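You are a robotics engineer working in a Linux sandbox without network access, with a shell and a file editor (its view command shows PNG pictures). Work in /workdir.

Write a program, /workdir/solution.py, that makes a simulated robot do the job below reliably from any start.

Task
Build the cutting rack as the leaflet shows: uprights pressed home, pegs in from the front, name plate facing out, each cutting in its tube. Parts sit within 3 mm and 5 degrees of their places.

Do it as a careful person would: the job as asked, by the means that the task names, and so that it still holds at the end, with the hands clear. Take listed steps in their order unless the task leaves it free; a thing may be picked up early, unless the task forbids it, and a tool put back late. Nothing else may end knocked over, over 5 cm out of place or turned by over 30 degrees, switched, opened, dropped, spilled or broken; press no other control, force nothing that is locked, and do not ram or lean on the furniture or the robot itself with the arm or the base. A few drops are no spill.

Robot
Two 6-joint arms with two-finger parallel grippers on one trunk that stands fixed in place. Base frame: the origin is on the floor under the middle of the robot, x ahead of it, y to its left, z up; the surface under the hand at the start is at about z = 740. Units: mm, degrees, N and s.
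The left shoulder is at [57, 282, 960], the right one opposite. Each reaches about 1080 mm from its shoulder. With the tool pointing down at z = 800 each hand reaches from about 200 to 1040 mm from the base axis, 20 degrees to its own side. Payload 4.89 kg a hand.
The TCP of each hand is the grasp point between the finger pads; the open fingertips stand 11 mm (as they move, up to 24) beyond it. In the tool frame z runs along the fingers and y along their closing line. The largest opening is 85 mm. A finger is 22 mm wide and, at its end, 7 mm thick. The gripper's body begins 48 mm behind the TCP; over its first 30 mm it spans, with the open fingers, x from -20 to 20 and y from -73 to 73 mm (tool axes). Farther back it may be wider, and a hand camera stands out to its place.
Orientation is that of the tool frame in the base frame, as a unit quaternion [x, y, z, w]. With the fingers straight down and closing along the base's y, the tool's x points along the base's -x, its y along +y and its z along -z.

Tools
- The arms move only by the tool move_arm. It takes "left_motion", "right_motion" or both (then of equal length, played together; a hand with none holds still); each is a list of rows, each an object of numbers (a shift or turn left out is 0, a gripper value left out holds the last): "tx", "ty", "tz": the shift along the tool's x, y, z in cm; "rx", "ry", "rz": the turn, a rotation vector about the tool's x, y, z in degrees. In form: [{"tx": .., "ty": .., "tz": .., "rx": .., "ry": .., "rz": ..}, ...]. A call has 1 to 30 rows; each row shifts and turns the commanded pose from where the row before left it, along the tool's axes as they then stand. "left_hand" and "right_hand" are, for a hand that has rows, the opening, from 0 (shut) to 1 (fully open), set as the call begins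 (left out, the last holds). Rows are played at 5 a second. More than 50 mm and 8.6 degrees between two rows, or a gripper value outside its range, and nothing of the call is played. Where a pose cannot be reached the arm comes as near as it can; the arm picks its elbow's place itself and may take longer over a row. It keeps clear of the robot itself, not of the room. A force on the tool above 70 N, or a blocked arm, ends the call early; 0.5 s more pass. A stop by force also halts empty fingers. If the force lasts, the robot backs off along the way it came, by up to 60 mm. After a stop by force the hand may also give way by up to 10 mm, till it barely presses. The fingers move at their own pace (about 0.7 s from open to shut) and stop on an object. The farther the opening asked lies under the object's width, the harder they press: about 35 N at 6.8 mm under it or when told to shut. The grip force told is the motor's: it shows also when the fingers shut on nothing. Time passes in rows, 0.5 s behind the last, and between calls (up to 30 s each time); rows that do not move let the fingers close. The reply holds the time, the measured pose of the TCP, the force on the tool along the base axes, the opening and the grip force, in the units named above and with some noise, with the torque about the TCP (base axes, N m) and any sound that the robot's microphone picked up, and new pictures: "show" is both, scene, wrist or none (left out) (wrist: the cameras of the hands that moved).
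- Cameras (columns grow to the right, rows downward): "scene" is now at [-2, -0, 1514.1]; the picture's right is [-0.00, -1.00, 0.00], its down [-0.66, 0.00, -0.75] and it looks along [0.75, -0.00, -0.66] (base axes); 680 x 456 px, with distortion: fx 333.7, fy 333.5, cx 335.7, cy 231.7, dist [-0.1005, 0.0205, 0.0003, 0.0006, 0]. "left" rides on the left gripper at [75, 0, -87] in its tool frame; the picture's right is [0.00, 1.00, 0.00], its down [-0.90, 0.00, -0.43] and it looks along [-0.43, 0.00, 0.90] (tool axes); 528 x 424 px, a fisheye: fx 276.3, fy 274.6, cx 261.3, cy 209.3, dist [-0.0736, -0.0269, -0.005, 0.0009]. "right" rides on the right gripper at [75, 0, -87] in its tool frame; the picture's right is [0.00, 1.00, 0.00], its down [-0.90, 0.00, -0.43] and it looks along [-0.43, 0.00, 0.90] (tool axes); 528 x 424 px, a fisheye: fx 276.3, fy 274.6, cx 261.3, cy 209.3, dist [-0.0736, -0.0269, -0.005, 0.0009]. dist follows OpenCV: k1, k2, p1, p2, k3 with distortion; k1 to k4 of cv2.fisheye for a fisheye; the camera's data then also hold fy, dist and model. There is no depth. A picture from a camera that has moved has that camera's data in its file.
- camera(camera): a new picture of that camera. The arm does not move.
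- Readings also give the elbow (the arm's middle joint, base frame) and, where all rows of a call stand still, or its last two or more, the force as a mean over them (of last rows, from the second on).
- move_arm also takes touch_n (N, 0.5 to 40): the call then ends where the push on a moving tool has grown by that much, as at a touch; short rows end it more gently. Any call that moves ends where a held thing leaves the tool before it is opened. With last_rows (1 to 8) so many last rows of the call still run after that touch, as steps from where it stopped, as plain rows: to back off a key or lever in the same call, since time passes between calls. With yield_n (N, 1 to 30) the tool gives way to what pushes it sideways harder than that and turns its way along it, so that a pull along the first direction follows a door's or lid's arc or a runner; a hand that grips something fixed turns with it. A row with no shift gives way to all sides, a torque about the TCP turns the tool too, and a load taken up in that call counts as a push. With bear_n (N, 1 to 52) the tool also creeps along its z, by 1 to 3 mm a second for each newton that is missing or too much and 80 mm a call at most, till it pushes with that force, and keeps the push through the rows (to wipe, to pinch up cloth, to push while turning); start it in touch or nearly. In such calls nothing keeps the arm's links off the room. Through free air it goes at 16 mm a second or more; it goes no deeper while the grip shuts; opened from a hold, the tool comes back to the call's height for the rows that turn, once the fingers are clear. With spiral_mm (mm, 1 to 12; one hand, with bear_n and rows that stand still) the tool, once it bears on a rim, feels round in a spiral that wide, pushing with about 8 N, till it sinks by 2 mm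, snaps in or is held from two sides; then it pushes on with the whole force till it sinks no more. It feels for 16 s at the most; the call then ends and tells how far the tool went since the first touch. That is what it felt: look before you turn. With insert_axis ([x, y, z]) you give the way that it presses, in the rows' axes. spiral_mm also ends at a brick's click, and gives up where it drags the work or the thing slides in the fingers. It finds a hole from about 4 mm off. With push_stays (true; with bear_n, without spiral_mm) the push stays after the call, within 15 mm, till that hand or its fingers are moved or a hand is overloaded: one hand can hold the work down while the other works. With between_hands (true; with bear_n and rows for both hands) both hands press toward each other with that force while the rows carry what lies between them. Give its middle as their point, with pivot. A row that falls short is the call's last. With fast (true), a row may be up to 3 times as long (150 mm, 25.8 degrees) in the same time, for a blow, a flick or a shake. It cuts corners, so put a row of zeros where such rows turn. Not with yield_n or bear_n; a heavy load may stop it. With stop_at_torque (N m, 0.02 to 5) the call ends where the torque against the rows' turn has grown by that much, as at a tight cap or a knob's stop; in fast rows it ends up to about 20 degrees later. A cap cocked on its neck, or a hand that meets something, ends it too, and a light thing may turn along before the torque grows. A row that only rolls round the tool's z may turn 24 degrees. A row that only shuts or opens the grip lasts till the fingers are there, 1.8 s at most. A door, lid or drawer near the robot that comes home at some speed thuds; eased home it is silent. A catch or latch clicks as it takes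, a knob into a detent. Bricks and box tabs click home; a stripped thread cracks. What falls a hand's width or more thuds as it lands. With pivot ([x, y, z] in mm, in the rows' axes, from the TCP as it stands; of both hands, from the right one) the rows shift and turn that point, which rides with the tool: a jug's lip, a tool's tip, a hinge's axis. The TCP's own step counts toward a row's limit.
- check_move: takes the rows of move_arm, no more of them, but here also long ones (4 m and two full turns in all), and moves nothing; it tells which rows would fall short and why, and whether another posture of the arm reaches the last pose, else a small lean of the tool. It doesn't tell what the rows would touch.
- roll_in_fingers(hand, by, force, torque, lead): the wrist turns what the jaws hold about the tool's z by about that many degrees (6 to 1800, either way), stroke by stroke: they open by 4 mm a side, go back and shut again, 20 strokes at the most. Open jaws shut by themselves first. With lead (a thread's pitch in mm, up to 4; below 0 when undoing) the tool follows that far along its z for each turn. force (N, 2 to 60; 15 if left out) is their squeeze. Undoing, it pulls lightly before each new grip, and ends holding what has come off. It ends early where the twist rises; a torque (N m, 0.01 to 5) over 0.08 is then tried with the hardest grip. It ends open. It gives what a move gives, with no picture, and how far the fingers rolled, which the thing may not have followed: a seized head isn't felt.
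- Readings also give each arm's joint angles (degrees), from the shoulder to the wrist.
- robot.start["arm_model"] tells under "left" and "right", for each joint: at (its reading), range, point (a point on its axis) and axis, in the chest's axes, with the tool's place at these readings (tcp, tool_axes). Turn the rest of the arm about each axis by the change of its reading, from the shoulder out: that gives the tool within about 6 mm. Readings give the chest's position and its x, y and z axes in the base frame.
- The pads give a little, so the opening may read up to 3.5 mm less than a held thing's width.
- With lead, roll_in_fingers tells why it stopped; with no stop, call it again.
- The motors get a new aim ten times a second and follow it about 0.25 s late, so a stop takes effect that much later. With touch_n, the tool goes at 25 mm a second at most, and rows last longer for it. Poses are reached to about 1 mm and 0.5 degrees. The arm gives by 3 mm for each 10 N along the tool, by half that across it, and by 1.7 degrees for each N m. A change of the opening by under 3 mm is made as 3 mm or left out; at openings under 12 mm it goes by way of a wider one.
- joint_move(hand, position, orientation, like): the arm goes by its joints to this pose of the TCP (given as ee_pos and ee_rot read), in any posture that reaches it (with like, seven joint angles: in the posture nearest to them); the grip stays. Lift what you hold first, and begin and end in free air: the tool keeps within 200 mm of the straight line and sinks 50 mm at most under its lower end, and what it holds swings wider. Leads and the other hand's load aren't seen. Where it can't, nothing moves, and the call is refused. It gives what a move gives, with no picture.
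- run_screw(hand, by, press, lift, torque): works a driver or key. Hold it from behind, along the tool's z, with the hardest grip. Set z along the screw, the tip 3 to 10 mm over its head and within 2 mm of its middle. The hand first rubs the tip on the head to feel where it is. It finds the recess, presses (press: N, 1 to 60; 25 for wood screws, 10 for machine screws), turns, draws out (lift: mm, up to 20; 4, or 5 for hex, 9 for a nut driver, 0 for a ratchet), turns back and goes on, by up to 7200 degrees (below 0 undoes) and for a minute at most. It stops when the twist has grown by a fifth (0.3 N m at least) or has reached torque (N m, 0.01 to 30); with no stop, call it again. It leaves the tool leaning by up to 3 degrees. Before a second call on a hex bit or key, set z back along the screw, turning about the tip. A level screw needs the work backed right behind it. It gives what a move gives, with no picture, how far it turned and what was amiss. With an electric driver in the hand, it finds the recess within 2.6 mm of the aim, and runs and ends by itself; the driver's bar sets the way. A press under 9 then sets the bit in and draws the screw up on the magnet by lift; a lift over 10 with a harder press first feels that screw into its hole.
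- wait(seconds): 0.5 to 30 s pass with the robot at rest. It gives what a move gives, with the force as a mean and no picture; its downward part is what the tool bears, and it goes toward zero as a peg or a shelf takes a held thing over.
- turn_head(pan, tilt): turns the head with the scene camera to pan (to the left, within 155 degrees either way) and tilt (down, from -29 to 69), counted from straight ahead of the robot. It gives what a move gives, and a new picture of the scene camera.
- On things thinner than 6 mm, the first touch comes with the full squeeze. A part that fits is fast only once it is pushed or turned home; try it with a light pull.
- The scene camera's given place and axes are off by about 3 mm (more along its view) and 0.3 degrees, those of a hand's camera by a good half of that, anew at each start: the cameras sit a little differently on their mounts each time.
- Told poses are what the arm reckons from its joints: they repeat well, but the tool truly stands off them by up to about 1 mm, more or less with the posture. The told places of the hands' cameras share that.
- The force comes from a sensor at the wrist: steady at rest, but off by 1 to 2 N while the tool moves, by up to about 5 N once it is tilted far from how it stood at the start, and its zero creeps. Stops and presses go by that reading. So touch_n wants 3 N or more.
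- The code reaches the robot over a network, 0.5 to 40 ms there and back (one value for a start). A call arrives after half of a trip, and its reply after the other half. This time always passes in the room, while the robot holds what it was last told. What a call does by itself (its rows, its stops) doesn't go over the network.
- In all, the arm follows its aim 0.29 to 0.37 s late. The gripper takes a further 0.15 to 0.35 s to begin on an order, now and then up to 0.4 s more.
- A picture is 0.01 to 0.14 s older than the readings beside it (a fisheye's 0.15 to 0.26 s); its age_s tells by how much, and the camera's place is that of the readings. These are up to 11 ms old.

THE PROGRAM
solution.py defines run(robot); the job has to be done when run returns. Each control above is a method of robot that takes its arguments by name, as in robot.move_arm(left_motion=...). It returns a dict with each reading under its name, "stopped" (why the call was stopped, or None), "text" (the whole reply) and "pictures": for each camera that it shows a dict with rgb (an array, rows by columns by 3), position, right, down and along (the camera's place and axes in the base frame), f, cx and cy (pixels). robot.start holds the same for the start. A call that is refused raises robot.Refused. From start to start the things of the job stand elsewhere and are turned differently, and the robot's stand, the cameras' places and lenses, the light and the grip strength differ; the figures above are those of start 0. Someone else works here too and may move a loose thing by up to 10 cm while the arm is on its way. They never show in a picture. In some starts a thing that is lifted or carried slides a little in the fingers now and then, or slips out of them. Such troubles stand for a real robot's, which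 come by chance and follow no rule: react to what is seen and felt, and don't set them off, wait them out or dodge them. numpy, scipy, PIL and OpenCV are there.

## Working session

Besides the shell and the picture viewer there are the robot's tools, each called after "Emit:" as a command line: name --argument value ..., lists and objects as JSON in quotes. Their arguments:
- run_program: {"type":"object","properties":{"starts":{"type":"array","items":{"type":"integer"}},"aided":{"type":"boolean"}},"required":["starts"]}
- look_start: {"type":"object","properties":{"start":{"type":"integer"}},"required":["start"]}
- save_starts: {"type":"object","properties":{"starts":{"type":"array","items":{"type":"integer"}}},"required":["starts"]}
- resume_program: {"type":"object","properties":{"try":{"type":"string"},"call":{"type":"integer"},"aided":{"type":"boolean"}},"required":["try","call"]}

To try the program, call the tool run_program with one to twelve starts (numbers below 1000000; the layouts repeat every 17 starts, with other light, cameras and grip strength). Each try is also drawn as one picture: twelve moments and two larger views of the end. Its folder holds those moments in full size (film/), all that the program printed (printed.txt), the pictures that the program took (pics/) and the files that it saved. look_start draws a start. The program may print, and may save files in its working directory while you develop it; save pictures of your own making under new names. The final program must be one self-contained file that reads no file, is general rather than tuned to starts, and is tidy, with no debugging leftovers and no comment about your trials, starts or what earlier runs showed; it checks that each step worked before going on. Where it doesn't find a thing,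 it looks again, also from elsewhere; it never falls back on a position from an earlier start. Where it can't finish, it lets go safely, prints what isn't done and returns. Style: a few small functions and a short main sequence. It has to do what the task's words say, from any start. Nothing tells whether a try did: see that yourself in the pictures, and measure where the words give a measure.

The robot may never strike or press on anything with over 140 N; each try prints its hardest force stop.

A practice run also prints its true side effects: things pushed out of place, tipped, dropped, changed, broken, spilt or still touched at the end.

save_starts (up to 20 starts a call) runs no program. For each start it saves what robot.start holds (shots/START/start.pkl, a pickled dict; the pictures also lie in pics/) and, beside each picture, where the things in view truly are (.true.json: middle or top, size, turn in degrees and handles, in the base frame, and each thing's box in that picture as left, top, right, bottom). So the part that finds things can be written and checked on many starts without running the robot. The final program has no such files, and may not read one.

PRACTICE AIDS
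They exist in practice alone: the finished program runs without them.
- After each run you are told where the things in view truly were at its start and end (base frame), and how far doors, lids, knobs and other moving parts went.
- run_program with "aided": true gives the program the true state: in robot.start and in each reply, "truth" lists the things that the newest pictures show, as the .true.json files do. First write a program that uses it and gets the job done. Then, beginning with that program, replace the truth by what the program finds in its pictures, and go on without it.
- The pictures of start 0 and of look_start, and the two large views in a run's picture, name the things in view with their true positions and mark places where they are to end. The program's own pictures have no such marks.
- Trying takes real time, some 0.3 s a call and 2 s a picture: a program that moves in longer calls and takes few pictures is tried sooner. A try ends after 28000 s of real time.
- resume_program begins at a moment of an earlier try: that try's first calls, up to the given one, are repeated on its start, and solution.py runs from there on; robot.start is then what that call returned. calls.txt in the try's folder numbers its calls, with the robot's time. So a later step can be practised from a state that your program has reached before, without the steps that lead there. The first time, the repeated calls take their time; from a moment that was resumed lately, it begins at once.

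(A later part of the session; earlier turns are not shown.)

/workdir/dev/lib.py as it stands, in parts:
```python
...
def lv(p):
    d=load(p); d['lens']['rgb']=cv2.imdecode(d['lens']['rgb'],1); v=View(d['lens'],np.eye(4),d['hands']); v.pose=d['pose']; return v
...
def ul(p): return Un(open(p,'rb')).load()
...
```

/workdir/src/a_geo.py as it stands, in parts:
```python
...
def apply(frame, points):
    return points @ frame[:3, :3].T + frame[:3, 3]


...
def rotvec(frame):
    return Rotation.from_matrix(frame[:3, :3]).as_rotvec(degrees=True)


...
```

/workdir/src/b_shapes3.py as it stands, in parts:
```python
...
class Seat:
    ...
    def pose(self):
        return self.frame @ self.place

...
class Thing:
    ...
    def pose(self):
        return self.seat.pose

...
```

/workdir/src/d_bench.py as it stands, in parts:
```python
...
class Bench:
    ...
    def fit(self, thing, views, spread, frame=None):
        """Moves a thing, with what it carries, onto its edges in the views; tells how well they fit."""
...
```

```bash
cd /workdir && cat src/g_job.py; cat dev/wrap.py; cat mk.sh lg.sh
```

```text
# ---------------------------------------------------------------- the job

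HOVER = 70
ON_MOUNT = (1.5, 1.5, 2, 0.3, 0.3, 0.3)
LOOSE_THINGS = (GREEN_RAIL, DARK_RAIL, HOLDER, HOLDER, BLOCK, BLOCK, STAND, PEG, PEG)


class Job:
    def __init__(self, robot):
        self.robot, self.bench = robot, Bench()
        self.arms = [Arm(robot, "left"), Arm(robot, "right")]
        self.base = self.busy = None
        self.done = []

    # ------------------------------------------------------------ getting about

    def travel(self, arm, goal):
        if self.busy not in (None, arm):
            self.park(self.busy)
        self.busy = arm
        stop = arm.follow(plan_route(self.bench, arm, goal))
        if stop:
            raise Trouble(f"a move ended early: {stop}")

    def park(self, arm):
        self.travel(arm, tool_at(480, arm.sign * 520, 1080))
        self.busy = None

    def look_from(self, arm, tool):
        self.travel(arm, tool)
        return arm.look()

    def head_view(self):
        return View(self.robot.turn_head(pan=0, tilt=42)["pictures"]["scene"], np.eye(4), NO_BOXES)

    # ------------------------------------------------------------ finding things

    def survey(self):
        """Finds the base, sets the hands' cameras right by it, and then finds all the rest."""
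        for arm in self.arms:
            self.park(arm)
        views = [self.head_view()]
        self.base = self.bench.add(BASE, at())
        if not self.bench.search(self.base, views):
            raise Trouble("the base is not to be found")
        for arm in self.arms:
            self.calibrate(arm)
            x, y = self.base.pose[:2, 3]
            views += [self.look_from(arm, tool_at(x - 110, y + arm.sign * aside, 1060, 0, -10)) for aside in (110, 380)]
        for kind in LOOSE_THINGS:
            self.find(self.bench.add(kind, at()), views)
        for kind in (DARK_RAIL, GREEN_RAIL):
            self.bench.add(REST, self.bench.all(kind)[0].pose @ at(z=-12))
        for cutting in self.bench.all(CUTTING):
            cutting.plant = plant_of(cutting, views)

    def look_at(self, point):
        """A view of a point from above, by the hand that reaches there best."""
        tool = tool_at(point[0] - 25, point[1], TABLE + 200, 0, -10)
        return self.look_from(max(self.arms, key=lambda arm: arm.spare(tool)), tool)

    def find(self, thing, views):
        """Searches the views for a thing, then more of them from close by; checks a peg from above."""
        spots = iter([apply(self.base.pose, np.array((x, y, 0))) for y in (450, 250, 0, -250, -450) for x in (-110, 90)])
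        while True:
            if self.bench.search(thing, views):
                if thing.kind is not PEG or self.bench.search(thing, [self.look_at(thing.pose[:3, 3])], around(thing, 25)):
                    return
            spot = next(spots, None)
            if spot is None:
                raise Trouble(f"the {thing.kind.name} is not to be found")
            views = [self.look_at(spot)]

    def calibrate(self, arm):
        """Learns how the camera sits on its hand from four views of the base."""
        views = []
        for aside, height, yaw in ((150, 200, 0), (60, 150, 90), (60, 90, 0), (60, 90, -90)):
            views.append(self.look_from(arm, at(*self.base.pose[:3, 3]) @ tool_at(-20, arm.sign * aside, height, yaw=yaw)))
            self.bench.fit(self.base, views[-1:], on_table(BASE, 7))
        for scale in (1, 0.3):
            spread = scale * np.array((*on_table(BASE, 2), *ON_MOUNT))
            motion, mount, support = align(self.base.edges, views, grown(self.base.boxes, -1.5), self.base.pose, spread)
            self.base.pose, arm.mount = motion @ self.base.pose, arm.mount @ mount
            for view in views:
                view.pose = view.pose @ mount

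    def locate(self, thing, view):
        """Measures a thing anew, after the one that it sits on."""
        root = thing.root
        if self.bench.fit(root, [view], on_table(root.kind, 2)) < GOOD_FIT:
            if not self.bench.search(root, [view], around(root, 130)):
                raise Trouble(f"the {root.kind.name} is not where it was")
        return thing is root or self.bench.fit(thing, [view], IN_SEAT, thing.pose) > GOOD_FIT

    def check_hold(self, plan, part, view):
        """Measures how the part sits in the fingers."""
        arm = plan.arm
        if arm.opening < plan.width - 4.5:
            raise Trouble(f"the {part.kind.name} is not in the fingers")
        swing, pads = part.kind.swing, arm.pose @ at(z=12)
        spreads = [(2, 0.8, 2, swing / 3, swing, 0.4), (5, 0.8, 5, swing / 3, 3 * swing, 0.4)]
        if not any(self.bench.fit(part, [view], spread, pads) > GOOD_FIT for spread in spreads):
            raise Trouble(f"the {part.kind.name} has moved in the fingers")

    # ------------------------------------------------------------ moving parts

    def pick(self, plan, part):
        arm, planned = plan.arm, part.pose
        self.travel(arm, at(z=HOVER) @ part.pose @ plan.tool)
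        arm.grip(plan.opening)
        self.locate(part, arm.look())
        if distance(planned, part.pose) > 6 or angle(planned, part.pose) > 6:
            raise Trouble(f"the {part.kind.name} has been moved")
        self.travel(arm, at(z=HOVER) @ part.pose @ plan.tool)
        if arm.slide(part.pose @ plan.tool, touch_n=6):
            raise Trouble(f"the fingers met something by the {part.kind.name}")
        self.locate(part, arm.look())
        if part.kind is CUTTING:
            arm.clasp(plan.width)
        else:
            arm.grip(plan.width - 8)
        held = inv(arm.pose) @ part.pose
        held[1, 3] = inv(plan.tool)[1, 3]
        way, part.seat = part.seat.exit, Seat(arm, held)
        if arm.slide(way @ arm.pose, touch_n=25):
            raise Trouble(f"the {part.kind.name} does not come free")
        self.check_hold(plan, part, arm.look())

    def place(self, plan, part, seat):
        arm = plan.arm

        def tool():
            return seat.pose @ inv(part.seat.place)

        aside = at(-75) if part.kind in (DARK_RAIL, GREEN_RAIL) and seat.owner is self.base else at()
        view = self.look_from(arm, aside @ seat.exit @ tool())
        self.check_hold(plan, part, view)
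        if seat.owner:
            self.locate(seat.owner, view)
        self.travel(arm, seat.exit @ tool())
        if self.insert(arm, part, seat) > (12 if part.kind is UPRIGHT else 1.8):
            raise Trouble(f"the {part.kind.name} does not go in")
        arm.grip(plan.opening)
        part.seat = Seat(seat.owner, seat.place, seat.way)
        arm.slide(arm.within_reach(at(z=HOVER) @ arm.pose), 12)
        if part.kind is UPRIGHT:
            self.press(arm, part)
        self.locate(part, arm.look())

    def insert(self, arm, part, seat):
        """Slides the part into its seat, past light touches while that gains way; tells what is left to go."""
        way = seat.exit[:3, 3]

        def to(out):
            return pose(seat.pose[:3, 3] + out * unit(way) - part.pose[:3, 3]) @ arm.pose

        before, left = np.inf, norm(way)
        arm.slide(to(left - 6), 3)
        while 1 < left < before - 1:
            arm.slide(to(-1), 2.5, touch_n=5 if part.kind is CUTTING else 12)
            before, left = left, (part.pose - seat.pose)[:3, 3] @ unit(way)
        return left

    def press(self, arm, upright):
        """Presses an upright home with the shut fingers."""
        home = upright.pose @ at(z=104 + fingertip(0)) @ DOWN
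        arm.grip(0)
        self.travel(arm, at(z=25) @ home)
        arm.slide(home, 2, touch_n=5)
        arm.follow([arm.pose] * 20, bear_n=50)
        arm.slide(at(z=HOVER) @ home, 12)
        arm.slide(at(z=HOVER) @ home, 12)

    def stopovers(self, part):
        """Free seats where a part may be put down to be gripped anew."""
        if part.kind is CUTTING:
            seats = [Seat(tube, at(z=120), (0, 0, 74)) for tube in self.bench.all(TUBE)]
            seats += [Seat(block, place, (0, 0, rise)) for block in self.bench.all(BLOCK) for _, place, rise in CONTENTS[BLOCK]]
            return [seat for seat in seats if min(distance(seat.pose, t.pose) for t in self.bench.all(CUTTING)) > 20]
        if part.kind is GREEN_RAIL:
            return [Seat(None, self.bench.all(REST)[0].pose @ at(z=12))]
        if part.kind is PEG:
            seats = [Seat(None, self.base.pose @ at(x, y)) for x in (-150, -100) for y in (-150, -50, 50, 150)]
            return [seat for seat in seats if gaps(seat.pose @ PEG.boxes, self.bench.boxes()).min() > 9]
        return []

    def next_move(self, part, goal):
        """The plan for the part's next move and where that ends: at the goal or at a stopover."""
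        best = plan_grip(self.bench, self.arms, part, part.seat, goal)
        cost, end = best.cost, goal
        for seat in self.stopovers(part) if cost > 11 else ():
            if distance(seat.pose, goal.pose) > 20:
                there, onward = (plan_grip(self.bench, self.arms, part, *leg) for leg in ((part.seat, seat), (seat, goal)))
                if max(there.cost, onward.cost) + 5 < cost:
                    best, cost, end = there, max(there.cost, onward.cost) + 5, seat
        if cost == np.inf:
            raise Trouble(f"there is no way to grip the {part.kind.name}")
        return best, end

    def source(self, kind, goal, plant):
        """The nearest free part of a kind."""
        free = [thing for thing in self.bench.all(kind) if thing not in self.done and thing.plant == plant]
        return min(free, key=lambda thing: thing.pose[0, 3] if plant else distance(thing.pose, goal.pose))

    def install(self, kind, goal, plant=None):
        """Brings a part to its place in the rack."""
        part = self.source(kind, goal, plant)
        for _ in range(3):
            plan, seat = self.next_move(part, goal)
            self.pick(plan, part)
            self.place(plan, part, seat)
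            if seat is goal:
                break
        self.done.append(part)
        return part

    def ease(self, goal, plant):
        """How easily the hand that is nearest to a cutting reaches its goal."""
        arm = min(self.arms, key=lambda arm: norm(arm.shoulder - self.source(CUTTING, goal, plant).pose[:3, 3]))
        return arm.spare(goal.pose @ DOWN)

    def build(self):
        base = self.base
        uprights = [self.install(UPRIGHT, Seat(base, at(5, y, 24), (0, 0, 28))) for y in UPRIGHT_YS]
        self.install(DARK_RAIL, Seat(base, at(5, 0, 48.7), (0, 0, 90)))
        green = self.install(GREEN_RAIL, Seat(base, at(5, 0, 94), (0, 0, 45)))
        for upright in uprights:
            self.install(PEG, Seat(upright, at(-8, 0, 78.2), (-52, 0, 0)))
        self.install(PLATE, Seat(base, at(-32.5, 0, 24), (0, 0, 20)))
        tubes = [self.install(TUBE, Seat(green, at(0, y, -87), (0, 0, 106))) for y in TUBE_YS]
        goals = [(Seat(tube, at(z=120), (0, 0, 74)), plant) for tube, plant in zip(tubes, PLANT_ORDER)]
        for goal, plant in sorted(goals, key=lambda entry: self.ease(*entry)):
            self.install(CUTTING, goal, plant)


def plant_of(cutting, views):
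    """Tells a cutting's plant by the colour of its leaves."""
    leaves = apply(cutting.pose, np.array(list(product([0], (-6, 0, 6), range(24, 48, 4)))))
    hues = np.concatenate([pick_out(view.plan, view.cells(leaves))[:, :2] for view in views])
    return max(LEAVES, key=lambda plant: np.nansum(np.exp(-(norm(hues - LEAVES[plant], axis=1) / 0.25) ** 2)))


def run(robot):
    job = Job(robot)
    job.survey()
    job.build()
    job.park(job.busy)


# ======================= DEV HARNESS =======================
import pickle as _pk, io as _io, time as _time, traceback as _tb, os as _os, sys as _sys
_KINDS={k.name:k for k in globals().values() if isinstance(k,Kind)}
_S=dict(n=0,clock=0,fit=0,log=None,job=None,t0=_time.time())
np.set_printoptions(precision=1,suppress=True,linewidth=200)
def _log(*a):
    if _S['log']: _S['log'].write(f"[{_S['n']}|{_S['clock']:.0f}] "+' '.join(map(str,a))+'\n'); _S['log'].flush()
def _p(T): return ' '.join(f'{v:.1f}' for v in T[:3,3])+' / '+' '.join(f'{v:.2f}' for v in rotvec(T))
class _Robot:
    def __init__(s,r): s._r=r; s.start=r.start; s.Refused=r.Refused
    def __getattr__(s,name):
        f=getattr(s._r,name)
        def call(**kw):
            rep=f(**kw); _S['n']+=1; _S['clock']=rep.get('clock',_S['clock']); _S['rep']=rep if 'clock' in rep else _S.get('rep')
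            if rep.get('truth'): _S['truth']=rep['truth']
            if (rep.get('stopped') and 'as much as was asked' not in rep['stopped']) or 'sound' in rep['text'] or 'heard' in rep['text']: _log('  !!',(rep.get('stopped') or '')[:150],'|',[l for l in rep['text'].split('\n') if 'sound' in l or 'heard' in l])
            _S['text']=rep['text']
            return rep
        return call
class _Pk(_pk.Pickler):
    def persistent_id(s,o):
        if isinstance(o,Kind): return ('kind',o.name)
        if isinstance(o,_Robot): return ('robot',)
        if isinstance(o,type) and globals().get(o.__name__) is o and o.__module__==Kind.__module__: return ('class',o.__name__)
class _Un(_pk.Unpickler):
    def persistent_load(s,i): return _KINDS[i[1]] if i[0]=='kind' else globals()[i[1]] if i[0]=='class' else _S.get('robot')
def _view_state(v): return dict(lens={**v.lens,'rgb':cv2.imencode('.png',v.lens['rgb'])[1]},pose=v.pose,hands=v.hands)
def _wrap(cls,name,before=None,after=None):
    if not hasattr(cls,name): return
    f=getattr(cls,name)
    def g(*a,**k):
        c=before(*a,**k) if before else None
        try: r=f(*a,**k)
        except Trouble as e:
            if not getattr(e,'seen',0): _log('TROUBLE in',name,':',e); e.seen=1
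            raise
        if after: after(r,c,*a,**k)
        return r
    setattr(cls,name,g)
def _after_follow(r,c,s,path,**o):
    rep=_S['rep']; h=s.side
    if h+'_hand' in o: _log(f"  {h[0]} grip {o[h+'_hand']*85:.1f} ->",s.opening,rep[h+'_grip_force'],'F',rep[h+'_ft_force'],r or '')
    elif o or r or distance(s.pose,path[-1])>4: _log(f'  {h[0]} move',*(f'{k}={v}' for k,v in o.items()),'err',s.pose[:3,3]-path[-1][:3,3],f'{angle(s.pose,path[-1]):.1f}deg F',rep[h+'_ft_force'],s.opening,(r or '')[:18])
def _after_look(v,c,s,*a):
    v.id=_S['n']; _pk.dump(_view_state(v),open(f'v{v.id}.pkl','wb'))
def _before_fit(b,t,views,spread,frame=None):
    if not _S.get('searching'):
        with open(f"f{_S['fit']}.pkl",'wb') as f: _Pk(f).dump((b,t,[getattr(v,'id',0) for v in views],spread,frame))
    return t.pose
def _after_fit(r,c,b,t,views,spread,frame=None):
    if _S.get('searching'): return
    F=at(*c[:3,3]) if frame is None else frame; d=inv(F)@t.pose@inv(c)@F
    _log(f"  fit{_S['fit']} v{getattr(views[0],'id',0)} {t.kind.name}{' HELD' if isinstance(t.seat.owner,Arm) else ''} sup {float(r):.2f} d {_p(d)}"+(f'  at {t.pose[0,3]:.1f} {t.pose[1,3]:.1f} {yaw_of(t.pose):.2f}' if t.seat.owner is None else '')); _S['fit']+=1
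def _before_search(b,t,views,*a,**k):
    with open(f"s{_S['n']}_{b.things.index(t)}.pkl",'wb') as f: _Pk(f).dump((b,t,[getattr(v,'id',0) for v in views],a,k))
    _S['searching']=1
def _after_search(r,c,b,t,*a,**k):
    _S['searching']=0; _log('  search',t.kind.name,r,_p(t.pose))
def _plan_txt(p,part):
    T=part.pose@p.tool; return f'{p.arm.side} cost {p.cost:.1f} w {p.width} o {p.opening} at {p.tool[:3,3]} z {np.round(T[:3,2],2).tolist()} yaw {yaw_of(T@DOWN):.0f} spare {float(p.arm.spare(T)):.0f}'
_wrap(Arm,'follow',after=_after_follow); _wrap(Arm,'look',after=_after_look); _wrap(Job,'head_view',after=_after_look)
_wrap(Bench,'fit',_before_fit,_after_fit); _wrap(Bench,'search',_before_search,_after_search)
_wrap(Job,'pick',lambda j,p,part,*a:_log('PICK',part.kind.name,part.plant or '',part.pose[:3,3],_plan_txt(p,part)))
_wrap(Job,'place',lambda j,p,part,seat,*a:_log('PLACE',part.kind.name,seat.pose[:3,3]))
_wrap(Job,'calibrate',after=lambda r,c,j,arm,*a:_log('MOUNT',arm.side,_p(arm.mount)))
for _n in ('travel','locate','check_hold','press','survey','next_move','recover'): _wrap(Job,_n)
_install=Job.install
def _inst(j,kind,*a,**k):
    i=_S.get('i',0); _S['i']=i+1
    if i<len(j.done): return j.done[i]
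    with open(f'ck{i}.pkl','wb') as f: _Pk(f).dump((j,_S['n']))
    _log(f"=== STEP {i} {kind.name} (resume call {_S['n']}) real {_time.time()-_S['t0']:.0f}")
    if i>=STOP: raise KeyboardInterrupt
    return _install(j,kind,*a,**k)
Job.install=_inst
_run=run
def run(robot):
    _S['log']=open('log.txt','w'); r=_S['robot']=_Robot(robot); _S['t0']=_time.time()
    if RESUME:
        j,_S['n']=_Un(open(RESUME,'rb')).load()
        Job.__init__=lambda s,robot: s.__dict__.update(j.__dict__); Job.survey=lambda s:None
    try: _run(r)
    except KeyboardInterrupt: pass
    except Exception: _log(_tb.format_exc()); print(_tb.format_exc().split(chr(10))[-2])
    _log('END real',round(_time.time()-_S['t0']))
#!/bin/bash
# usage: mk.sh [STOP] [RESUME]   |  mk.sh final
cd /workdir
if [ "$1" = final ]; then cat src/*.py > solution.py; else
{ cat src/*.py; echo; echo "STOP=${1:-99}; RESUME='${2}'"; cat dev/wrap.py; } > solution.py; fi
python3 -m py_compile solution.py && wc -l solution.py
#!/bin/bash
# brief log
grep -v '^  ' /workdir/runs/$1*/log.txt -h | cut -c1-150 | grep -v 'grip [0-9.]* -> [0-9.]* 0\.' | grep -v 'holder sup\|n=6 \|n=25 '
```

```bash
cd /workdir && tail -32 runs/018_start2/log.txt | cut -c1-190; echo; tail -32 runs/018_start3/log.txt | cut -c1-190
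```

```text
[185|326]   fit49 v185 peg sup 0.12 d 0.0 -0.0 0.0 / 0.00 0.00 0.00  at 800.7 462.4 30.34
[185|326]   search peg False 800.7 462.4 740.0 / 0.00 0.00 30.34
[185|326] TROUBLE in locate : the peg is not where it was
[185|326] Traceback (most recent call last):
  File "solution.py", line 1089, in run
    try: _run(r)
         ~~~~^^^
  File "solution.py", line 1002, in run
    job.build()
    ~~~~~~~~~^^
  File "solution.py", line 984, in build
    self.install(PEG, Seat(upright, at(-8, 0, 78.2), (-52, 0, 0)))
    ~~~~~~~~~~~~^^^^^^^^^^^^^^^^^^^^^^^^^^^^^^^^^^^^^^^^^^^^^^^^^^
  File "solution.py", line 1081, in _inst
    return _install(j,kind,*a,**k)
  File "solution.py", line 966, in install
    self.pick(plan, part)
    ~~~~~~~~~^^^^^^^^^^^^
  File "solution.py", line 1040, in g
    try: r=f(*a,**k)
           ~^^^^^^^^
  File "solution.py", line 873, in pick
    self.locate(part, arm.look())
    ~~~~~~~~~~~^^^^^^^^^^^^^^^^^^
  File "solution.py", line 1040, in g
    try: r=f(*a,**k)
           ~^^^^^^^^
  File "solution.py", line 848, in locate
    raise Trouble(f"the {root.kind.name} is not where it was")
<run_path>.Trouble: the peg is not where it was

[185|326] END real 367

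[175|301] PICK peg  [ 612.4 -131.6  740. ] left cost 2.6 w 20 o 34 at [-13.5   0.   30.3] z [0.0, -0.0, -1.0] yaw -3 spare 147
[177|308]   l grip 34.0 -> 34.0 0.1 F [-0.1, -0.4, -0.3] 
[179|309]   fit45 v179 peg sup 0.91 d 0.9 0.1 0.0 / 0.00 0.00 -0.04  at 613.3 -131.6 -2.66
[181|314]   l move touch_n=6 err [-0.  -0.2 -0. ] 0.4deg F [-0.2, -0.3, 0.1] 34.0 
[183|315]   fit46 v183 peg sup 0.92 d 0.3 0.2 0.0 / 0.00 0.00 -0.14  at 613.6 -131.4 -2.80
[184|317]   l grip 12.0 -> 20.1 20.3 F [0.1, -0.3, 0.2] 
[185|319]   !! stopped in row 8 (left hand): the held thing left the tool; the commanded pose is now the measured one | []
[185|319]   l move touch_n=25 err [ 0.2 -0.1 -1.7] 0.2deg F [0.0, -0.1, -0.1] 12.1 stopped in row 8 (
[185|319] TROUBLE in pick : the peg does not come free
[185|319] Traceback (most recent call last):
  File "solution.py", line 1089, in run
    try: _run(r)
         ~~~~^^^
  File "solution.py", line 1002, in run
    job.build()
    ~~~~~~~~~^^
  File "solution.py", line 984, in build
    self.install(PEG, Seat(upright, at(-8, 0, 78.2), (-52, 0, 0)))
    ~~~~~~~~~~~~^^^^^^^^^^^^^^^^^^^^^^^^^^^^^^^^^^^^^^^^^^^^^^^^^^
  File "solution.py", line 1081, in _inst
    return _install(j,kind,*a,**k)
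  File "solution.py", line 966, in install
    self.pick(plan, part)
    ~~~~~~~~~^^^^^^^^^^^^
  File "solution.py", line 1040, in g
    try: r=f(*a,**k)
           ~^^^^^^^^
  File "solution.py", line 882, in pick
    raise Trouble(f"the {part.kind.name} does not come free")
<run_path>.Trouble: the peg does not come free

[185|319] END real 356
```

```bash
cd /workdir && tail -40 runs/018_start4/log.txt | cut -c1-190; echo; grep -n "STEP 4" runs/018_start6/log.txt; cat dev/lib.py dev/sf.py dev/ed.py
```

```text
[243|416] PICK tube  [684.6 359.  748. ] left cost 2.0 w 25 o 39 at [ -0.    0.  122.1] z [0.0, 0.0, -1.0] yaw 2 spare 273
[245|420]   l grip 39.0 -> 38.7 0.1 F [-0.2, -1.0, -0.1] 
[247|421]   fit75 v247 tube holder sup 0.98 d -0.3 -0.0 0.0 / 0.00 0.00 -0.08  at 729.2 360.7 2.11
[247|421]   fit76 v247 tube sup 0.94 d 0.0 0.0 0.0 / -0.03 0.00 -0.00
[249|426]   l move touch_n=6 err [ 0.1 -0.3 -0.2] 0.3deg F [-0.5, -0.3, 0.2] 38.7 
[251|427]   fit77 v251 tube holder sup 0.98 d 0.0 -0.0 0.0 / 0.00 0.00 -0.03  at 729.2 360.6 2.08
[251|427]   fit78 v251 tube sup 1.00 d 0.1 -0.0 0.1 / -0.04 0.02 -0.00
[252|429]   l grip 17.0 -> 24.9 24.2 F [0.0, -0.5, 0.4] 
[253|431]   l move touch_n=25 err [-0.2 -0.2  0.2] 0.0deg F [-0.2, -0.1, -1.0] 24.9 
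[255|432]   fit79 v255 tube HELD sup 0.98 d 0.2 0.6 -0.2 / 0.00 -0.00 -0.00
[255|432] PLACE tube [784.9 162.6 747.2]
[258|437]   fit80 v258 tube HELD sup 1.00 d 0.1 -0.2 0.0 / 0.00 -0.00 -0.00
[258|437]   fit81 v258 base sup 0.64 d 0.1 -0.1 0.0 / 0.00 0.00 0.13  at 779.7 84.4 0.05
[258|437]   fit82 v258 green rail sup 0.74 d -0.1 -0.0 0.2 / 0.22 0.12 0.12
[261|442]   l move touch_n=12 err [ 0.7 -0.1 90. ] 0.1deg F [-0.6, 0.5, 0.6] 24.9 stopped in row 9 (
[262|444]   l move touch_n=12 err [ 0.6  0.1 89.7] 0.0deg F [-0.2, 0.0, 0.6] 24.9 stopped in row 5 (
[262|444] TROUBLE in place : the tube does not go in
[262|444] Traceback (most recent call last):
  File "solution.py", line 1089, in run
    try: _run(r)
         ~~~~^^^
  File "solution.py", line 1002, in run
    job.build()
    ~~~~~~~~~^^
  File "solution.py", line 986, in build
    tubes = [self.install(TUBE, Seat(green, at(0, y, -87), (0, 0, 106))) for y in TUBE_YS]
             ~~~~~~~~~~~~^^^^^^^^^^^^^^^^^^^^^^^^^^^^^^^^^^^^^^^^^^^^^^^
  File "solution.py", line 1081, in _inst
    return _install(j,kind,*a,**k)
  File "solution.py", line 967, in install
    self.place(plan, part, seat)
    ~~~~~~~~~~^^^^^^^^^^^^^^^^^^
  File "solution.py", line 1040, in g
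    try: r=f(*a,**k)
           ~^^^^^^^^
  File "solution.py", line 898, in place
    raise Trouble(f"the {part.kind.name} does not go in")
<run_path>.Trouble: the tube does not go in

[262|444] END real 503

105:[152|276] === STEP 4 peg (resume call 152) real 321
import sys,glob,pickle,os
sys.path.insert(0,'/workdir/dev')
import view as V
from view import load,save,big,stack
SRC=''.join(open(f).read() for f in sorted(glob.glob('/workdir/src/*.py')))
exec(compile(SRC,'src','exec'))
np.set_printoptions(precision=2,suppress=True,linewidth=170)
def toolpose(c,h):
    T=np.eye(4); T[:3,:3]=Rotation.from_quat(c['read'][h+'_ee_rot']).as_matrix(); T[:3,3]=c['read'][h+'_ee_pos']; return T
def overlay(view,edges,k=3,im=None,col=(0,255,255)):
    if im is None: im=cv2.resize(view.lens['rgb'],None,fx=k,fy=k,interpolation=cv2.INTER_CUBIC)
    for p in view.project(edges[:,0]): cv2.circle(im,tuple(np.round((p+.5)*k-.5).astype(int)),1,col,-1)
    return im
def crop(im,view,P,k,w,h=None,flip=True):
    h=h or w; u,v=(view.project(np.array(P,float))*k).astype(int); im=np.pad(im,((1500,1500),(1500,1500),(0,0)))[v+1500-h:v+1500+h,u+1500-w:u+1500+w]
    return im[::-1,::-1] if flip else im
def fitdims(model,n,x0,sig,rs=(4,3,2,1.5,1.5)):
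    """model(p,i)->view,edges(world),boxes; generic dimension fit"""
    x0=np.array(x0,float); sig=np.array(sig,float); x=np.zeros(len(x0))
    for reach in rs:
        A=[];m=[];s=[]
        for i in range(n):
            v,E,B=model(x0+x*sig,i); idx=np.concatenate([E,np.arange(len(E))[:,None,None]*np.ones((1,1,3))],1)
            sight=unit(v.eye-E[:,0]); f=np.einsum("nij,nj->ni",E[:,2:],sight); sm=(E[:,2]*E[:,3]).sum(1)>.9
            k=np.where(sm,f.prod(1)<0,f.max(1)>.15)&v.shows(E[:,0],grown(B,-1.5))
            if k.sum()==0: continue
            px=v.project(E[k,0]); al=unit(v.project(E[k,0]+.1*E[k,1])-px); ac=al[:,::-1]*(-1,1)
            off=np.linspace(-reach-1.5,reach+1.5,61); mi,st=nearest_edges(off,contrast_across(v,px,al,ac,off,.6),reach)
            J=[]
            for d in np.eye(len(x))*1e-4:
                v2,E2,_=model(x0+(x+d)*sig,i)
                if len(E2)!=len(E): v2,E2,_=model(x0+(x-d)*sig,i); sg=-1
                else: sg=1
                J.append(sg*((v2.project(E2[k,0])-px)*ac).sum(1)*1e4)
            A.append(np.transpose(J)); m.append(mi); s.append(st)
        A=np.concatenate(A);m=np.concatenate(m);s=np.concatenate(s)
        for _ in range(6):
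            w=s**2/(1+(m/(reach/3.5))**2)**2*3
            st=np.linalg.solve(A.T*w@A+np.eye(len(x)),A.T@(w*m)-x); x+=st; m=m-A@st
    print('support',np.mean((abs(m)<.8)&(s>.3)).round(2),len(m))
    return x0+x*sig
def lv(p):
    d=load(p); d['lens']['rgb']=cv2.imdecode(d['lens']['rgb'],1); v=View(d['lens'],np.eye(4),d['hands']); v.pose=d['pose']; return v
KINDS={k.name:k for k in list(globals().values()) if isinstance(k,Kind)}
class Un(pickle.Unpickler):
    def persistent_load(s,i): return KINDS[i[1]] if i[0]=='kind' else globals()[i[1]] if i[0]=='class' else None
def ul(p): return Un(open(p,'rb')).load()
def top(v,area,k=1.0,z=740):
    x,y=np.meshgrid(np.arange(area[1][0],area[0][0],-1/k),np.arange(area[1][1],area[0][1],-1/k),indexing='ij')
    return v.sample(v.project(np.dstack([x,y,0*x+z]))).clip(0,255).astype(np.uint8)
# show fits: sf.py run idx... ; crop around thing, raw | overlay
from lib import *
run=glob.glob(f'/workdir/runs/{sys.argv[1]}*')[0]; rows=[]; k=float(os.environ.get('K',3)); w=int(os.environ.get('W',260))
for i in sys.argv[2:]:
    b,t,ids,spread,frame=ul(f'{run}/f{i}.pkl'); v=lv(f'{run}/v{ids[0]}.pkl')
    t2=KINDS[t.kind.name]; sup=b.fit(t,[v],spread,frame)
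    E=np.concatenate([x.edges for x in b.family(t)]); E=visible_edges(v,E,grown(b.boxes(),-1.5)); print(i,t.kind.name,len(E),round(float(sup),2))
    raw=cv2.resize(v.lens['rgb'],None,fx=k,fy=k,interpolation=cv2.INTER_CUBIC); P=E[:,0].mean(0) if len(E) else t.pose[:3,3]
    rows.append(stack([crop(raw,v,P,k,w),crop(overlay(v,E,k,raw.copy()),v,P,k,w)],int(os.environ.get('AX',0))))
save('/workdir/tmp/a.png',stack(rows,1-int(os.environ.get('AX',0))))
def sub(f,a,b,n=1):
    f='/workdir/'+f; s=open(f).read(); assert a in s,(f,a); open(f,'w').write(s.replace(a,b) if n==0 else s.replace(a,b,n))
def between(f,a,b,new):
    f='/workdir/'+f; s=open(f).read(); i=s.index(a); j=s.index(b,i) if b else len(s); open(f,'w').write(s[:i]+new+s[j:])
```

```bash
cd /workdir && sed -n 105,175p runs/018_start6/log.txt | cut -c1-170; ls runs/018_start6 | grep -v pkl; cat runs/018_start4/calls.txt | sed -n 257,263p | cut -c1-400
```

```text
[152|276] === STEP 4 peg (resume call 152) real 321
[152|276] PICK peg  [692.2 423.5 740. ] left cost 2.8 w 20 o 34 at [-13.5   0.   30.3] z [0.0, -0.0, -1.0] yaw -24 spare 300
[154|282]   l grip 34.0 -> 34.0 0.2 F [-0.5, -1.0, -0.3] 
[156|283]   fit40 v156 peg sup 0.81 d 0.5 0.6 0.0 / 0.00 0.00 -0.83  at 692.6 424.1 -24.77
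[158|288]   l move touch_n=6 err [0.7 0.3 0.3] 0.2deg F [-0.2, -1.0, -0.2] 34.0 
[160|289]   fit41 v160 peg sup 0.98 d 0.8 -0.4 0.0 / 0.00 0.00 0.03  at 693.5 423.7 -24.74
[161|292]   l grip 12.0 -> 19.9 34.5 F [-0.7, -1.2, -0.2] 
[162|294]   l move touch_n=25 err [-0.9 -0.1 -1. ] 0.1deg F [-0.4, -1.4, -1.0] 19.9 
[164|295]   fit42 v164 peg HELD sup 0.84 d 0.1 0.3 -0.3 / -0.02 -0.59 -0.05
[164|295] PLACE peg [874.2 270.3 842.3]
[167|300]   fit43 v167 peg HELD sup 0.67 d 0.7 0.1 1.2 / -0.01 1.76 -0.02
[167|300]   fit44 v167 base sup 0.80 d 1.1 0.5 -0.0 / 0.00 0.00 0.06  at 875.9 95.9 -0.60
[167|300]   fit45 v167 upright sup 0.77 d -0.0 0.0 -0.0 / -0.08 -0.05 -0.01
[170|307]   l move touch_n=12 err [0.1 0.2 1.1] 0.3deg F [-6.2, 0.2, 0.9] 19.9 
[171|308]   !!  | ['heard: thud']
[171|308]   l grip 34.0 -> 34.0 0.1 F [-1.4, -1.3, -0.3] 
[174|311]   fit46 v174 base sup 0.63 d 6.0 1.0 0.0 / 0.00 0.00 -1.56  at 881.9 96.9 -2.15
[174|311]   fit47 v174 peg sup 0.44 d 0.0 -0.0 0.0 / -0.00 0.00 0.00
[174|311] === STEP 5 peg (resume call 174) real 363
[174|311] PICK peg  [740.  539.3 740. ] left cost 6.1 w 20 o 34 at [-17.   0.  30.] z [0.17, -0.03, -0.98] yaw -9 spare 285
[176|316]   l grip 34.0 -> 34.0 0.1 F [-0.9, -0.3, -0.9] 
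[178|317]   fit48 v178 peg sup 0.69 d -0.0 0.5 0.0 / 0.00 0.00 -0.23  at 739.9 539.7 -9.27
[180|323]   l move touch_n=6 err [-0.1  0.6  0.8] 0.3deg F [-1.1, -0.9, -0.9] 34.0 
[182|324]   fit49 v182 peg sup 0.87 d 0.7 -0.0 0.0 / 0.00 0.00 0.61  at 740.6 539.7 -8.67
[183|326]   l grip 12.0 -> 19.9 33.7 F [-1.0, -0.9, -0.8] 
[184|328]   l move touch_n=25 err [ 0.8 -0.1  0.2] 0.1deg F [-1.2, -1.2, -1.8] 19.9 
[186|329]   fit50 v186 peg HELD sup 0.84 d -0.6 0.3 0.3 / -0.05 0.20 -0.10
[186|329] PLACE peg [872.3 -77.8 842.2]
[189|337]   fit51 v189 peg HELD sup 0.80 d -0.0 -0.0 -0.1 / 0.02 0.18 0.04
[189|337]   fit52 v189 base sup 0.79 d 1.2 0.6 0.0 / 0.00 0.00 -0.65  at 883.1 97.6 -2.80
[189|337]   fit53 v189 upright sup 0.72 d -0.0 -0.1 0.1 / 0.27 0.31 -0.00
[192|344]   l move touch_n=12 err [-0.6 -0.2  0.1] 0.0deg F [-2.0, -1.3, -1.1] 19.9 
[193|345]   l grip 34.0 -> 34.0 0.0 F [-1.5, -1.3, -1.4] 
[196|348]   fit54 v196 base sup 0.85 d -0.6 0.1 0.0 / 0.00 0.00 -0.03  at 882.5 97.6 -2.83
[196|348]   fit55 v196 peg sup 0.75 d -0.6 -0.2 -0.3 / 0.12 -0.36 0.08
[196|348] === STEP 6 name plate (resume call 196) real 403
[196|348] PICK name plate  [ 701.2 -284.6  752. ] right cost 6.0 w 80 o 85 at [-5.7  0.  26.7] z [0.34, -0.04, -0.94] yaw -7 spare 346
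[197|354]   l move err [3.5 1.2 1.8] 0.2deg F [-0.5, -1.5, 0.0] 34.0 
[199|360]   r grip 85.0 -> 85.1 0.0 F [0.1, -0.8, -0.7] 
[201|361]   fit56 v201 plate stand sup 0.85 d 0.2 -0.2 0.0 / 0.00 0.00 -0.17  at 701.4 -284.8 -7.26
[201|361]   fit57 v201 name plate sup 1.00 d -0.1 0.0 -0.1 / 0.09 -0.04 -0.09
[203|366]   r move touch_n=6 err [ 1.2 -0.4 -0.2] 0.3deg F [-0.1, -0.9, -0.4] 85.1 
[205|367]   fit58 v205 plate stand sup 0.83 d -0.4 -0.1 0.0 / 0.00 0.00 0.85  at 701.0 -284.9 -6.42
[205|367]   fit59 v205 name plate sup 0.95 d 0.0 0.0 -0.1 / 0.02 0.03 -0.01
[206|368]   r grip 72.0 -> 80.0 29.5 F [-0.2, -1.1, -0.1] 
[207|370]   r move touch_n=25 err [ 0.  -0.1 -0.7] 0.0deg F [-0.3, -1.1, -0.3] 80.0 
[209|371]   fit60 v209 name plate HELD sup 0.98 d -0.5 0.1 0.4 / -0.06 0.02 0.01
[209|371] PLACE name plate [850.1  99.2 764. ]
[212|378]   fit61 v212 name plate HELD sup 1.00 d -0.1 0.1 0.5 / -0.10 -0.18 0.02
[212|378]   fit62 v212 base sup 0.75 d -0.4 -0.9 0.0 / 0.00 0.00 -0.03  at 882.1 96.7 -2.86
[215|382]   r move touch_n=12 err [-0.  -0.3  8.2] 0.0deg F [0.4, -0.7, 1.3] 80.0 stopped in row 7 (
[216|384]   r move touch_n=12 err [-0.1 -0.3  8.2] 0.2deg F [0.2, -0.8, 1.2] 80.0 stopped in row 4 (
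[216|384] TROUBLE in place : the name plate does not go in
[216|384] Traceback (most recent call last):
  File "solution.py", line 1089, in run
    try: _run(r)
         ~~~~^^^
  File "solution.py", line 1002, in run
    job.build()
    ~~~~~~~~~^^
  File "solution.py", line 985, in build
    self.install(PLATE, Seat(base, at(-32.5, 0, 24), (0, 0, 20)))
    ~~~~~~~~~~~~^^^^^^^^^^^^^^^^^^^^^^^^^^^^^^^^^^^^^^^^^^^^^^^^^
  File "solution.py", line 1081, in _inst
    return _install(j,kind,*a,**k)
  File "solution.py", line 967, in install
    self.place(plan, part, seat)
    ~~~~~~~~~~^^^^^^^^^^^^^^^^^^
  File "solution.py", line 1040, in g
    try: r=f(*a,**k)
           ~^^^^^^^^
calls.txt
film
film.png
log.txt
pics
printed.txt
solution.py
257 437.2 s wait
258 437.2 s camera
259 438.4 s move_arm
260 439.7 s move_arm
261 442.1 s move_arm
262 443.5 s move_arm
```

```bash
cd /workdir && grep -n "STEP 7" -A 22 runs/018_start4/log.txt | cut -c1-170; ls runs/018_start4/film runs/018_start4/*.png; grep -h '!!' runs/018*/log.txt | cut -c1-130
```

```text
158:[219|372] === STEP 7 tube (resume call 219) real 420
159-[219|372] PICK tube  [739.  361.1 748. ] left cost 2.2 w 25 o 39 at [ -0.    0.  122.1] z [0.0, -0.0, -1.0] yaw -58 spare 220
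160-[222|383]   l grip 39.0 -> 38.7 0.0 F [0.3, -0.1, 0.2] 
161-[224|384]   fit65 v224 tube holder sup 0.98 d 0.3 -0.1 0.0 / 0.00 0.00 0.00  at 729.3 360.6 2.15
162-[224|384]   fit66 v224 tube sup 1.00 d 0.0 -0.0 0.0 / -0.00 0.02 -0.00
163-[226|389]   l move touch_n=6 err [-0.4 -0.2  0.8] 0.3deg F [0.0, -0.5, 0.2] 38.7 
164-[228|390]   fit67 v228 tube holder sup 0.98 d 0.3 0.1 0.0 / 0.00 0.00 0.04  at 729.5 360.7 2.19
165-[228|390]   fit68 v228 tube sup 0.96 d 0.0 0.0 0.0 / -0.07 0.07 0.00
166-[229|391]   l grip 17.0 -> 24.9 24.4 F [0.1, -0.4, 0.2] 
167-[230|394]   l move touch_n=25 err [ 0.3  0.9 -0.2] 0.0deg F [0.1, 0.2, -0.5] 24.9 
168-[232|395]   fit69 v232 tube HELD sup 0.94 d 0.2 0.3 -0.0 / 0.00 0.00 0.00
169-[232|395] PLACE tube [785.  215.  746.8]
170-[235|399]   fit70 v235 tube HELD sup 0.96 d 0.2 0.3 -0.6 / -0.00 -0.00 0.00
171-[235|399]   fit71 v235 base sup 0.69 d -0.3 -0.6 0.0 / 0.00 0.00 -0.11  at 779.9 84.5 -0.03
172-[235|399]   fit72 v235 green rail sup 0.64 d 0.1 -0.0 0.0 / 0.17 0.06 -0.06
173-[238|408]   l move touch_n=12 err [-0.2 -0.2 44.6] 0.2deg F [0.1, -0.7, -0.9] 24.9 stopped in row 27 
174-[239|412]   l move touch_n=12 err [ 0.2 -0.1  1.3] 0.0deg F [-0.1, -0.2, 2.2] 24.9 
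175-[240|413]   l grip 39.0 -> 38.7 0.0 F [-0.2, -0.3, -0.3] 
176-[243|416]   fit73 v243 base sup 0.69 d -0.3 0.0 0.0 / 0.00 0.00 -0.05  at 779.7 84.5 -0.08
177-[243|416]   fit74 v243 tube sup 1.00 d -0.0 0.0 0.0 / -0.04 -0.07 -0.00
178-[243|416] === STEP 8 tube (resume call 243) real 471
179-[243|416] PICK tube  [684.6 359.  748. ] left cost 2.0 w 25 o 39 at [ -0.    0.  122.1] z [0.0, 0.0, -1.0] yaw 2 spare 273
180-[245|420]   l grip 39.0 -> 38.7 0.1 F [-0.2, -1.0, -0.1] 
runs/018_start4/film.png

runs/018_start4/film:
00_0s.png
01_21s.png
02_39s.png
03_63s.png
04_106s.png
05_127s.png
06_162s.png
07_194s.png
08_244s.png
09_310s.png
10_366s.png
11_444s.png
[72|139]   !!  | ['heard: snap']
[102|190]   !!  | ['heard: snap']
[72|137]   !!  | ['heard: snap']
[96|174]   !!  | ['heard: snap']
[72|135]   !!  | ['heard: snap']
[102|187]   !!  | ['heard: snap']
[185|319]   !! stopped in row 8 (left hand): the held thing left the tool; the commanded pose is now the measured one | []
[72|136]   !!  | ['heard: snap']
[102|185]   !!  | ['heard: snap']
[72|139]   !!  | ['heard: snap']
[96|174]   !!  | ['heard: snap']
[72|143]   !!  | ['heard: snap']
[102|194]   !!  | ['heard: snap']
[171|308]   !!  | ['heard: thud']
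```

```bash
cd /workdir/dev && export OMP_NUM_THREADS=1 OPENBLAS_NUM_THREADS=1 && W=200 K=4 python3 sf.py 018_start6 42 43 45
```

```text
42 peg 52 0.84
43 peg 52 0.67
45 upright 13 0.77
```

View /workdir/tmp/a.png

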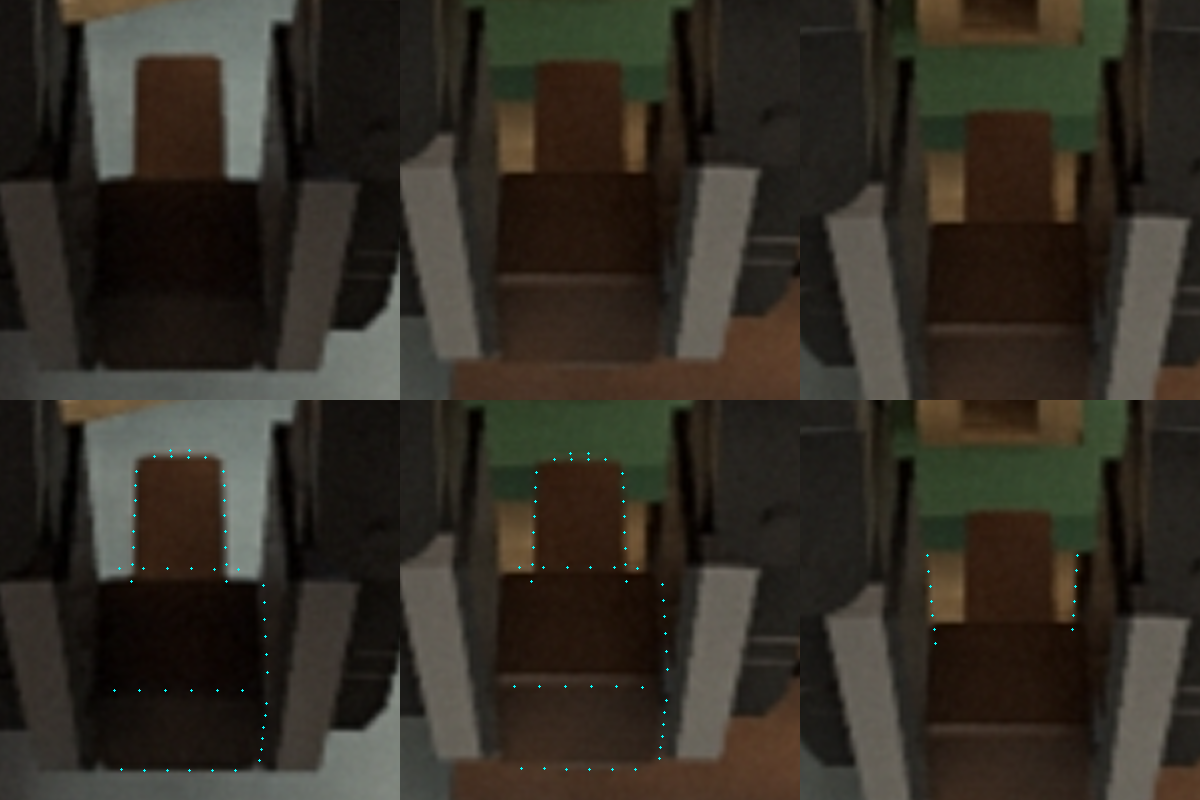

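```bash
cd /workdir/dev && export OMP_NUM_THREADS=1 OPENBLAS_NUM_THREADS=1 && cat > t5.py <<'E'
from lib import *
run='/workdir/runs/018_start6'
for i in (42,43,50,51):
  for sp in [(2,.8,2,.7,2,.4),(3,.8,3,.7,5,.4),(5,.8,5,.7,8,.4),(1,.8,1,.7,8,.4)]:
    b,t,ids,spread,frame=ul(f'{run}/f{i}.pkl'); v=lv(f'{run}/v{ids[0]}.pkl'); c=t.pose
    s=b.fit(t,[v],sp,frame); s2=b.fit(t,[v],sp,frame); d=inv(frame)@t.pose@inv(c)@frame
    print(i,sp,round(s,2),round(s2,2),d[:3,3],rotvec(d),'tip',apply(t.pose,np.array([30,0,6.]))-apply(c,np.array([30,0,6.])))
E
python3 t5.py; W=330 K=2.5 python3 sf.py 018_start6 62 44
```

```text
42 (2, 0.8, 2, 0.7, 2, 0.4) 0.84 0.77 [ 0.12  0.31 -0.17] [ 0.   -0.8  -0.07] tip [0.2  0.31 0.78]
42 (3, 0.8, 3, 0.7, 5, 0.4) 0.77 0.74 [-0.2   0.33  0.85] [ 0.01 -1.73 -0.07] tip [0.66 0.11 0.48]
42 (5, 0.8, 5, 0.7, 8, 0.4) 0.77 0.92 [-1.26  0.33  4.28] [ 0.01 -4.89 -0.1 ] tip [ 2.14 -0.54 -0.49]
42 (1, 0.8, 1, 0.7, 8, 0.4) 0.82 0.75 [0.04 0.31 0.12] [ 0.01 -1.09 -0.07] tip [0.32 0.26 0.72]
43 (2, 0.8, 2, 0.7, 2, 0.4) 0.67 0.69 [0.47 0.08 1.29] [-0.03  2.5  -0.02] tip [-1.07  0.13 -3.18]
43 (3, 0.8, 3, 0.7, 5, 0.4) 0.63 0.65 [0.7  0.09 0.87] [-0.03  2.82 -0.01] tip [-1.37  0.14 -3.  ]
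43 (5, 0.8, 5, 0.7, 8, 0.4) 0.87 0.91 [-2.34  0.14  5.16] [0.03 1.08 0.01] tip [ 2.03  0.12 -6.01]
43 (1, 0.8, 1, 0.7, 8, 0.4) 0.77 0.48 [-0.14  0.03  0.09] [-0.01  4.56 -0.03] tip [-0.99  0.08 -3.53]
50 (2, 0.8, 2, 0.7, 2, 0.4) 0.84 0.76 [-0.79  0.41  0.69] [-0.05  0.05 -0.08] tip [ 0.95  0.34 -0.58]
50 (3, 0.8, 3, 0.7, 5, 0.4) 0.8 0.86 [-1.35  0.45  2.07] [-0.04 -0.83 -0.05] tip [ 1.93  0.21 -1.14]
50 (5, 0.8, 5, 0.7, 8, 0.4) 1.0 0.96 [-2.5   0.52  4.82] [-0.08 -2.54  0.  ] tip [ 3.86 -0.06 -2.26]
50 (1, 0.8, 1, 0.7, 8, 0.4) 0.87 0.67 [-0.49  0.38 -0.  ] [-0.05  0.45 -0.09] tip [ 0.45  0.41 -0.27]
51 (2, 0.8, 2, 0.7, 2, 0.4) 0.8 0.82 [-0.03 -0.01 -0.09] [0.03 0.22 0.08] tip [-0.04 -0.09 -0.09]
51 (3, 0.8, 3, 0.7, 5, 0.4) 0.88 0.9 [-0.85  0.14  2.09] [ 0.09 -1.19  0.13] tip [ 1.47 -0.06 -0.93]
51 (5, 0.8, 5, 0.7, 8, 0.4) 0.9 0.88 [-1.23  0.12  2.81] [ 0.05 -1.52  0.09] tip [ 2.04 -0.07 -1.31]
51 (1, 0.8, 1, 0.7, 8, 0.4) 0.8 0.82 [-0.04 -0.02 -0.07] [0.03 0.22 0.08] tip [-0.03 -0.09 -0.1 ]
62 base 521 0.75
44 base 379 0.8
```

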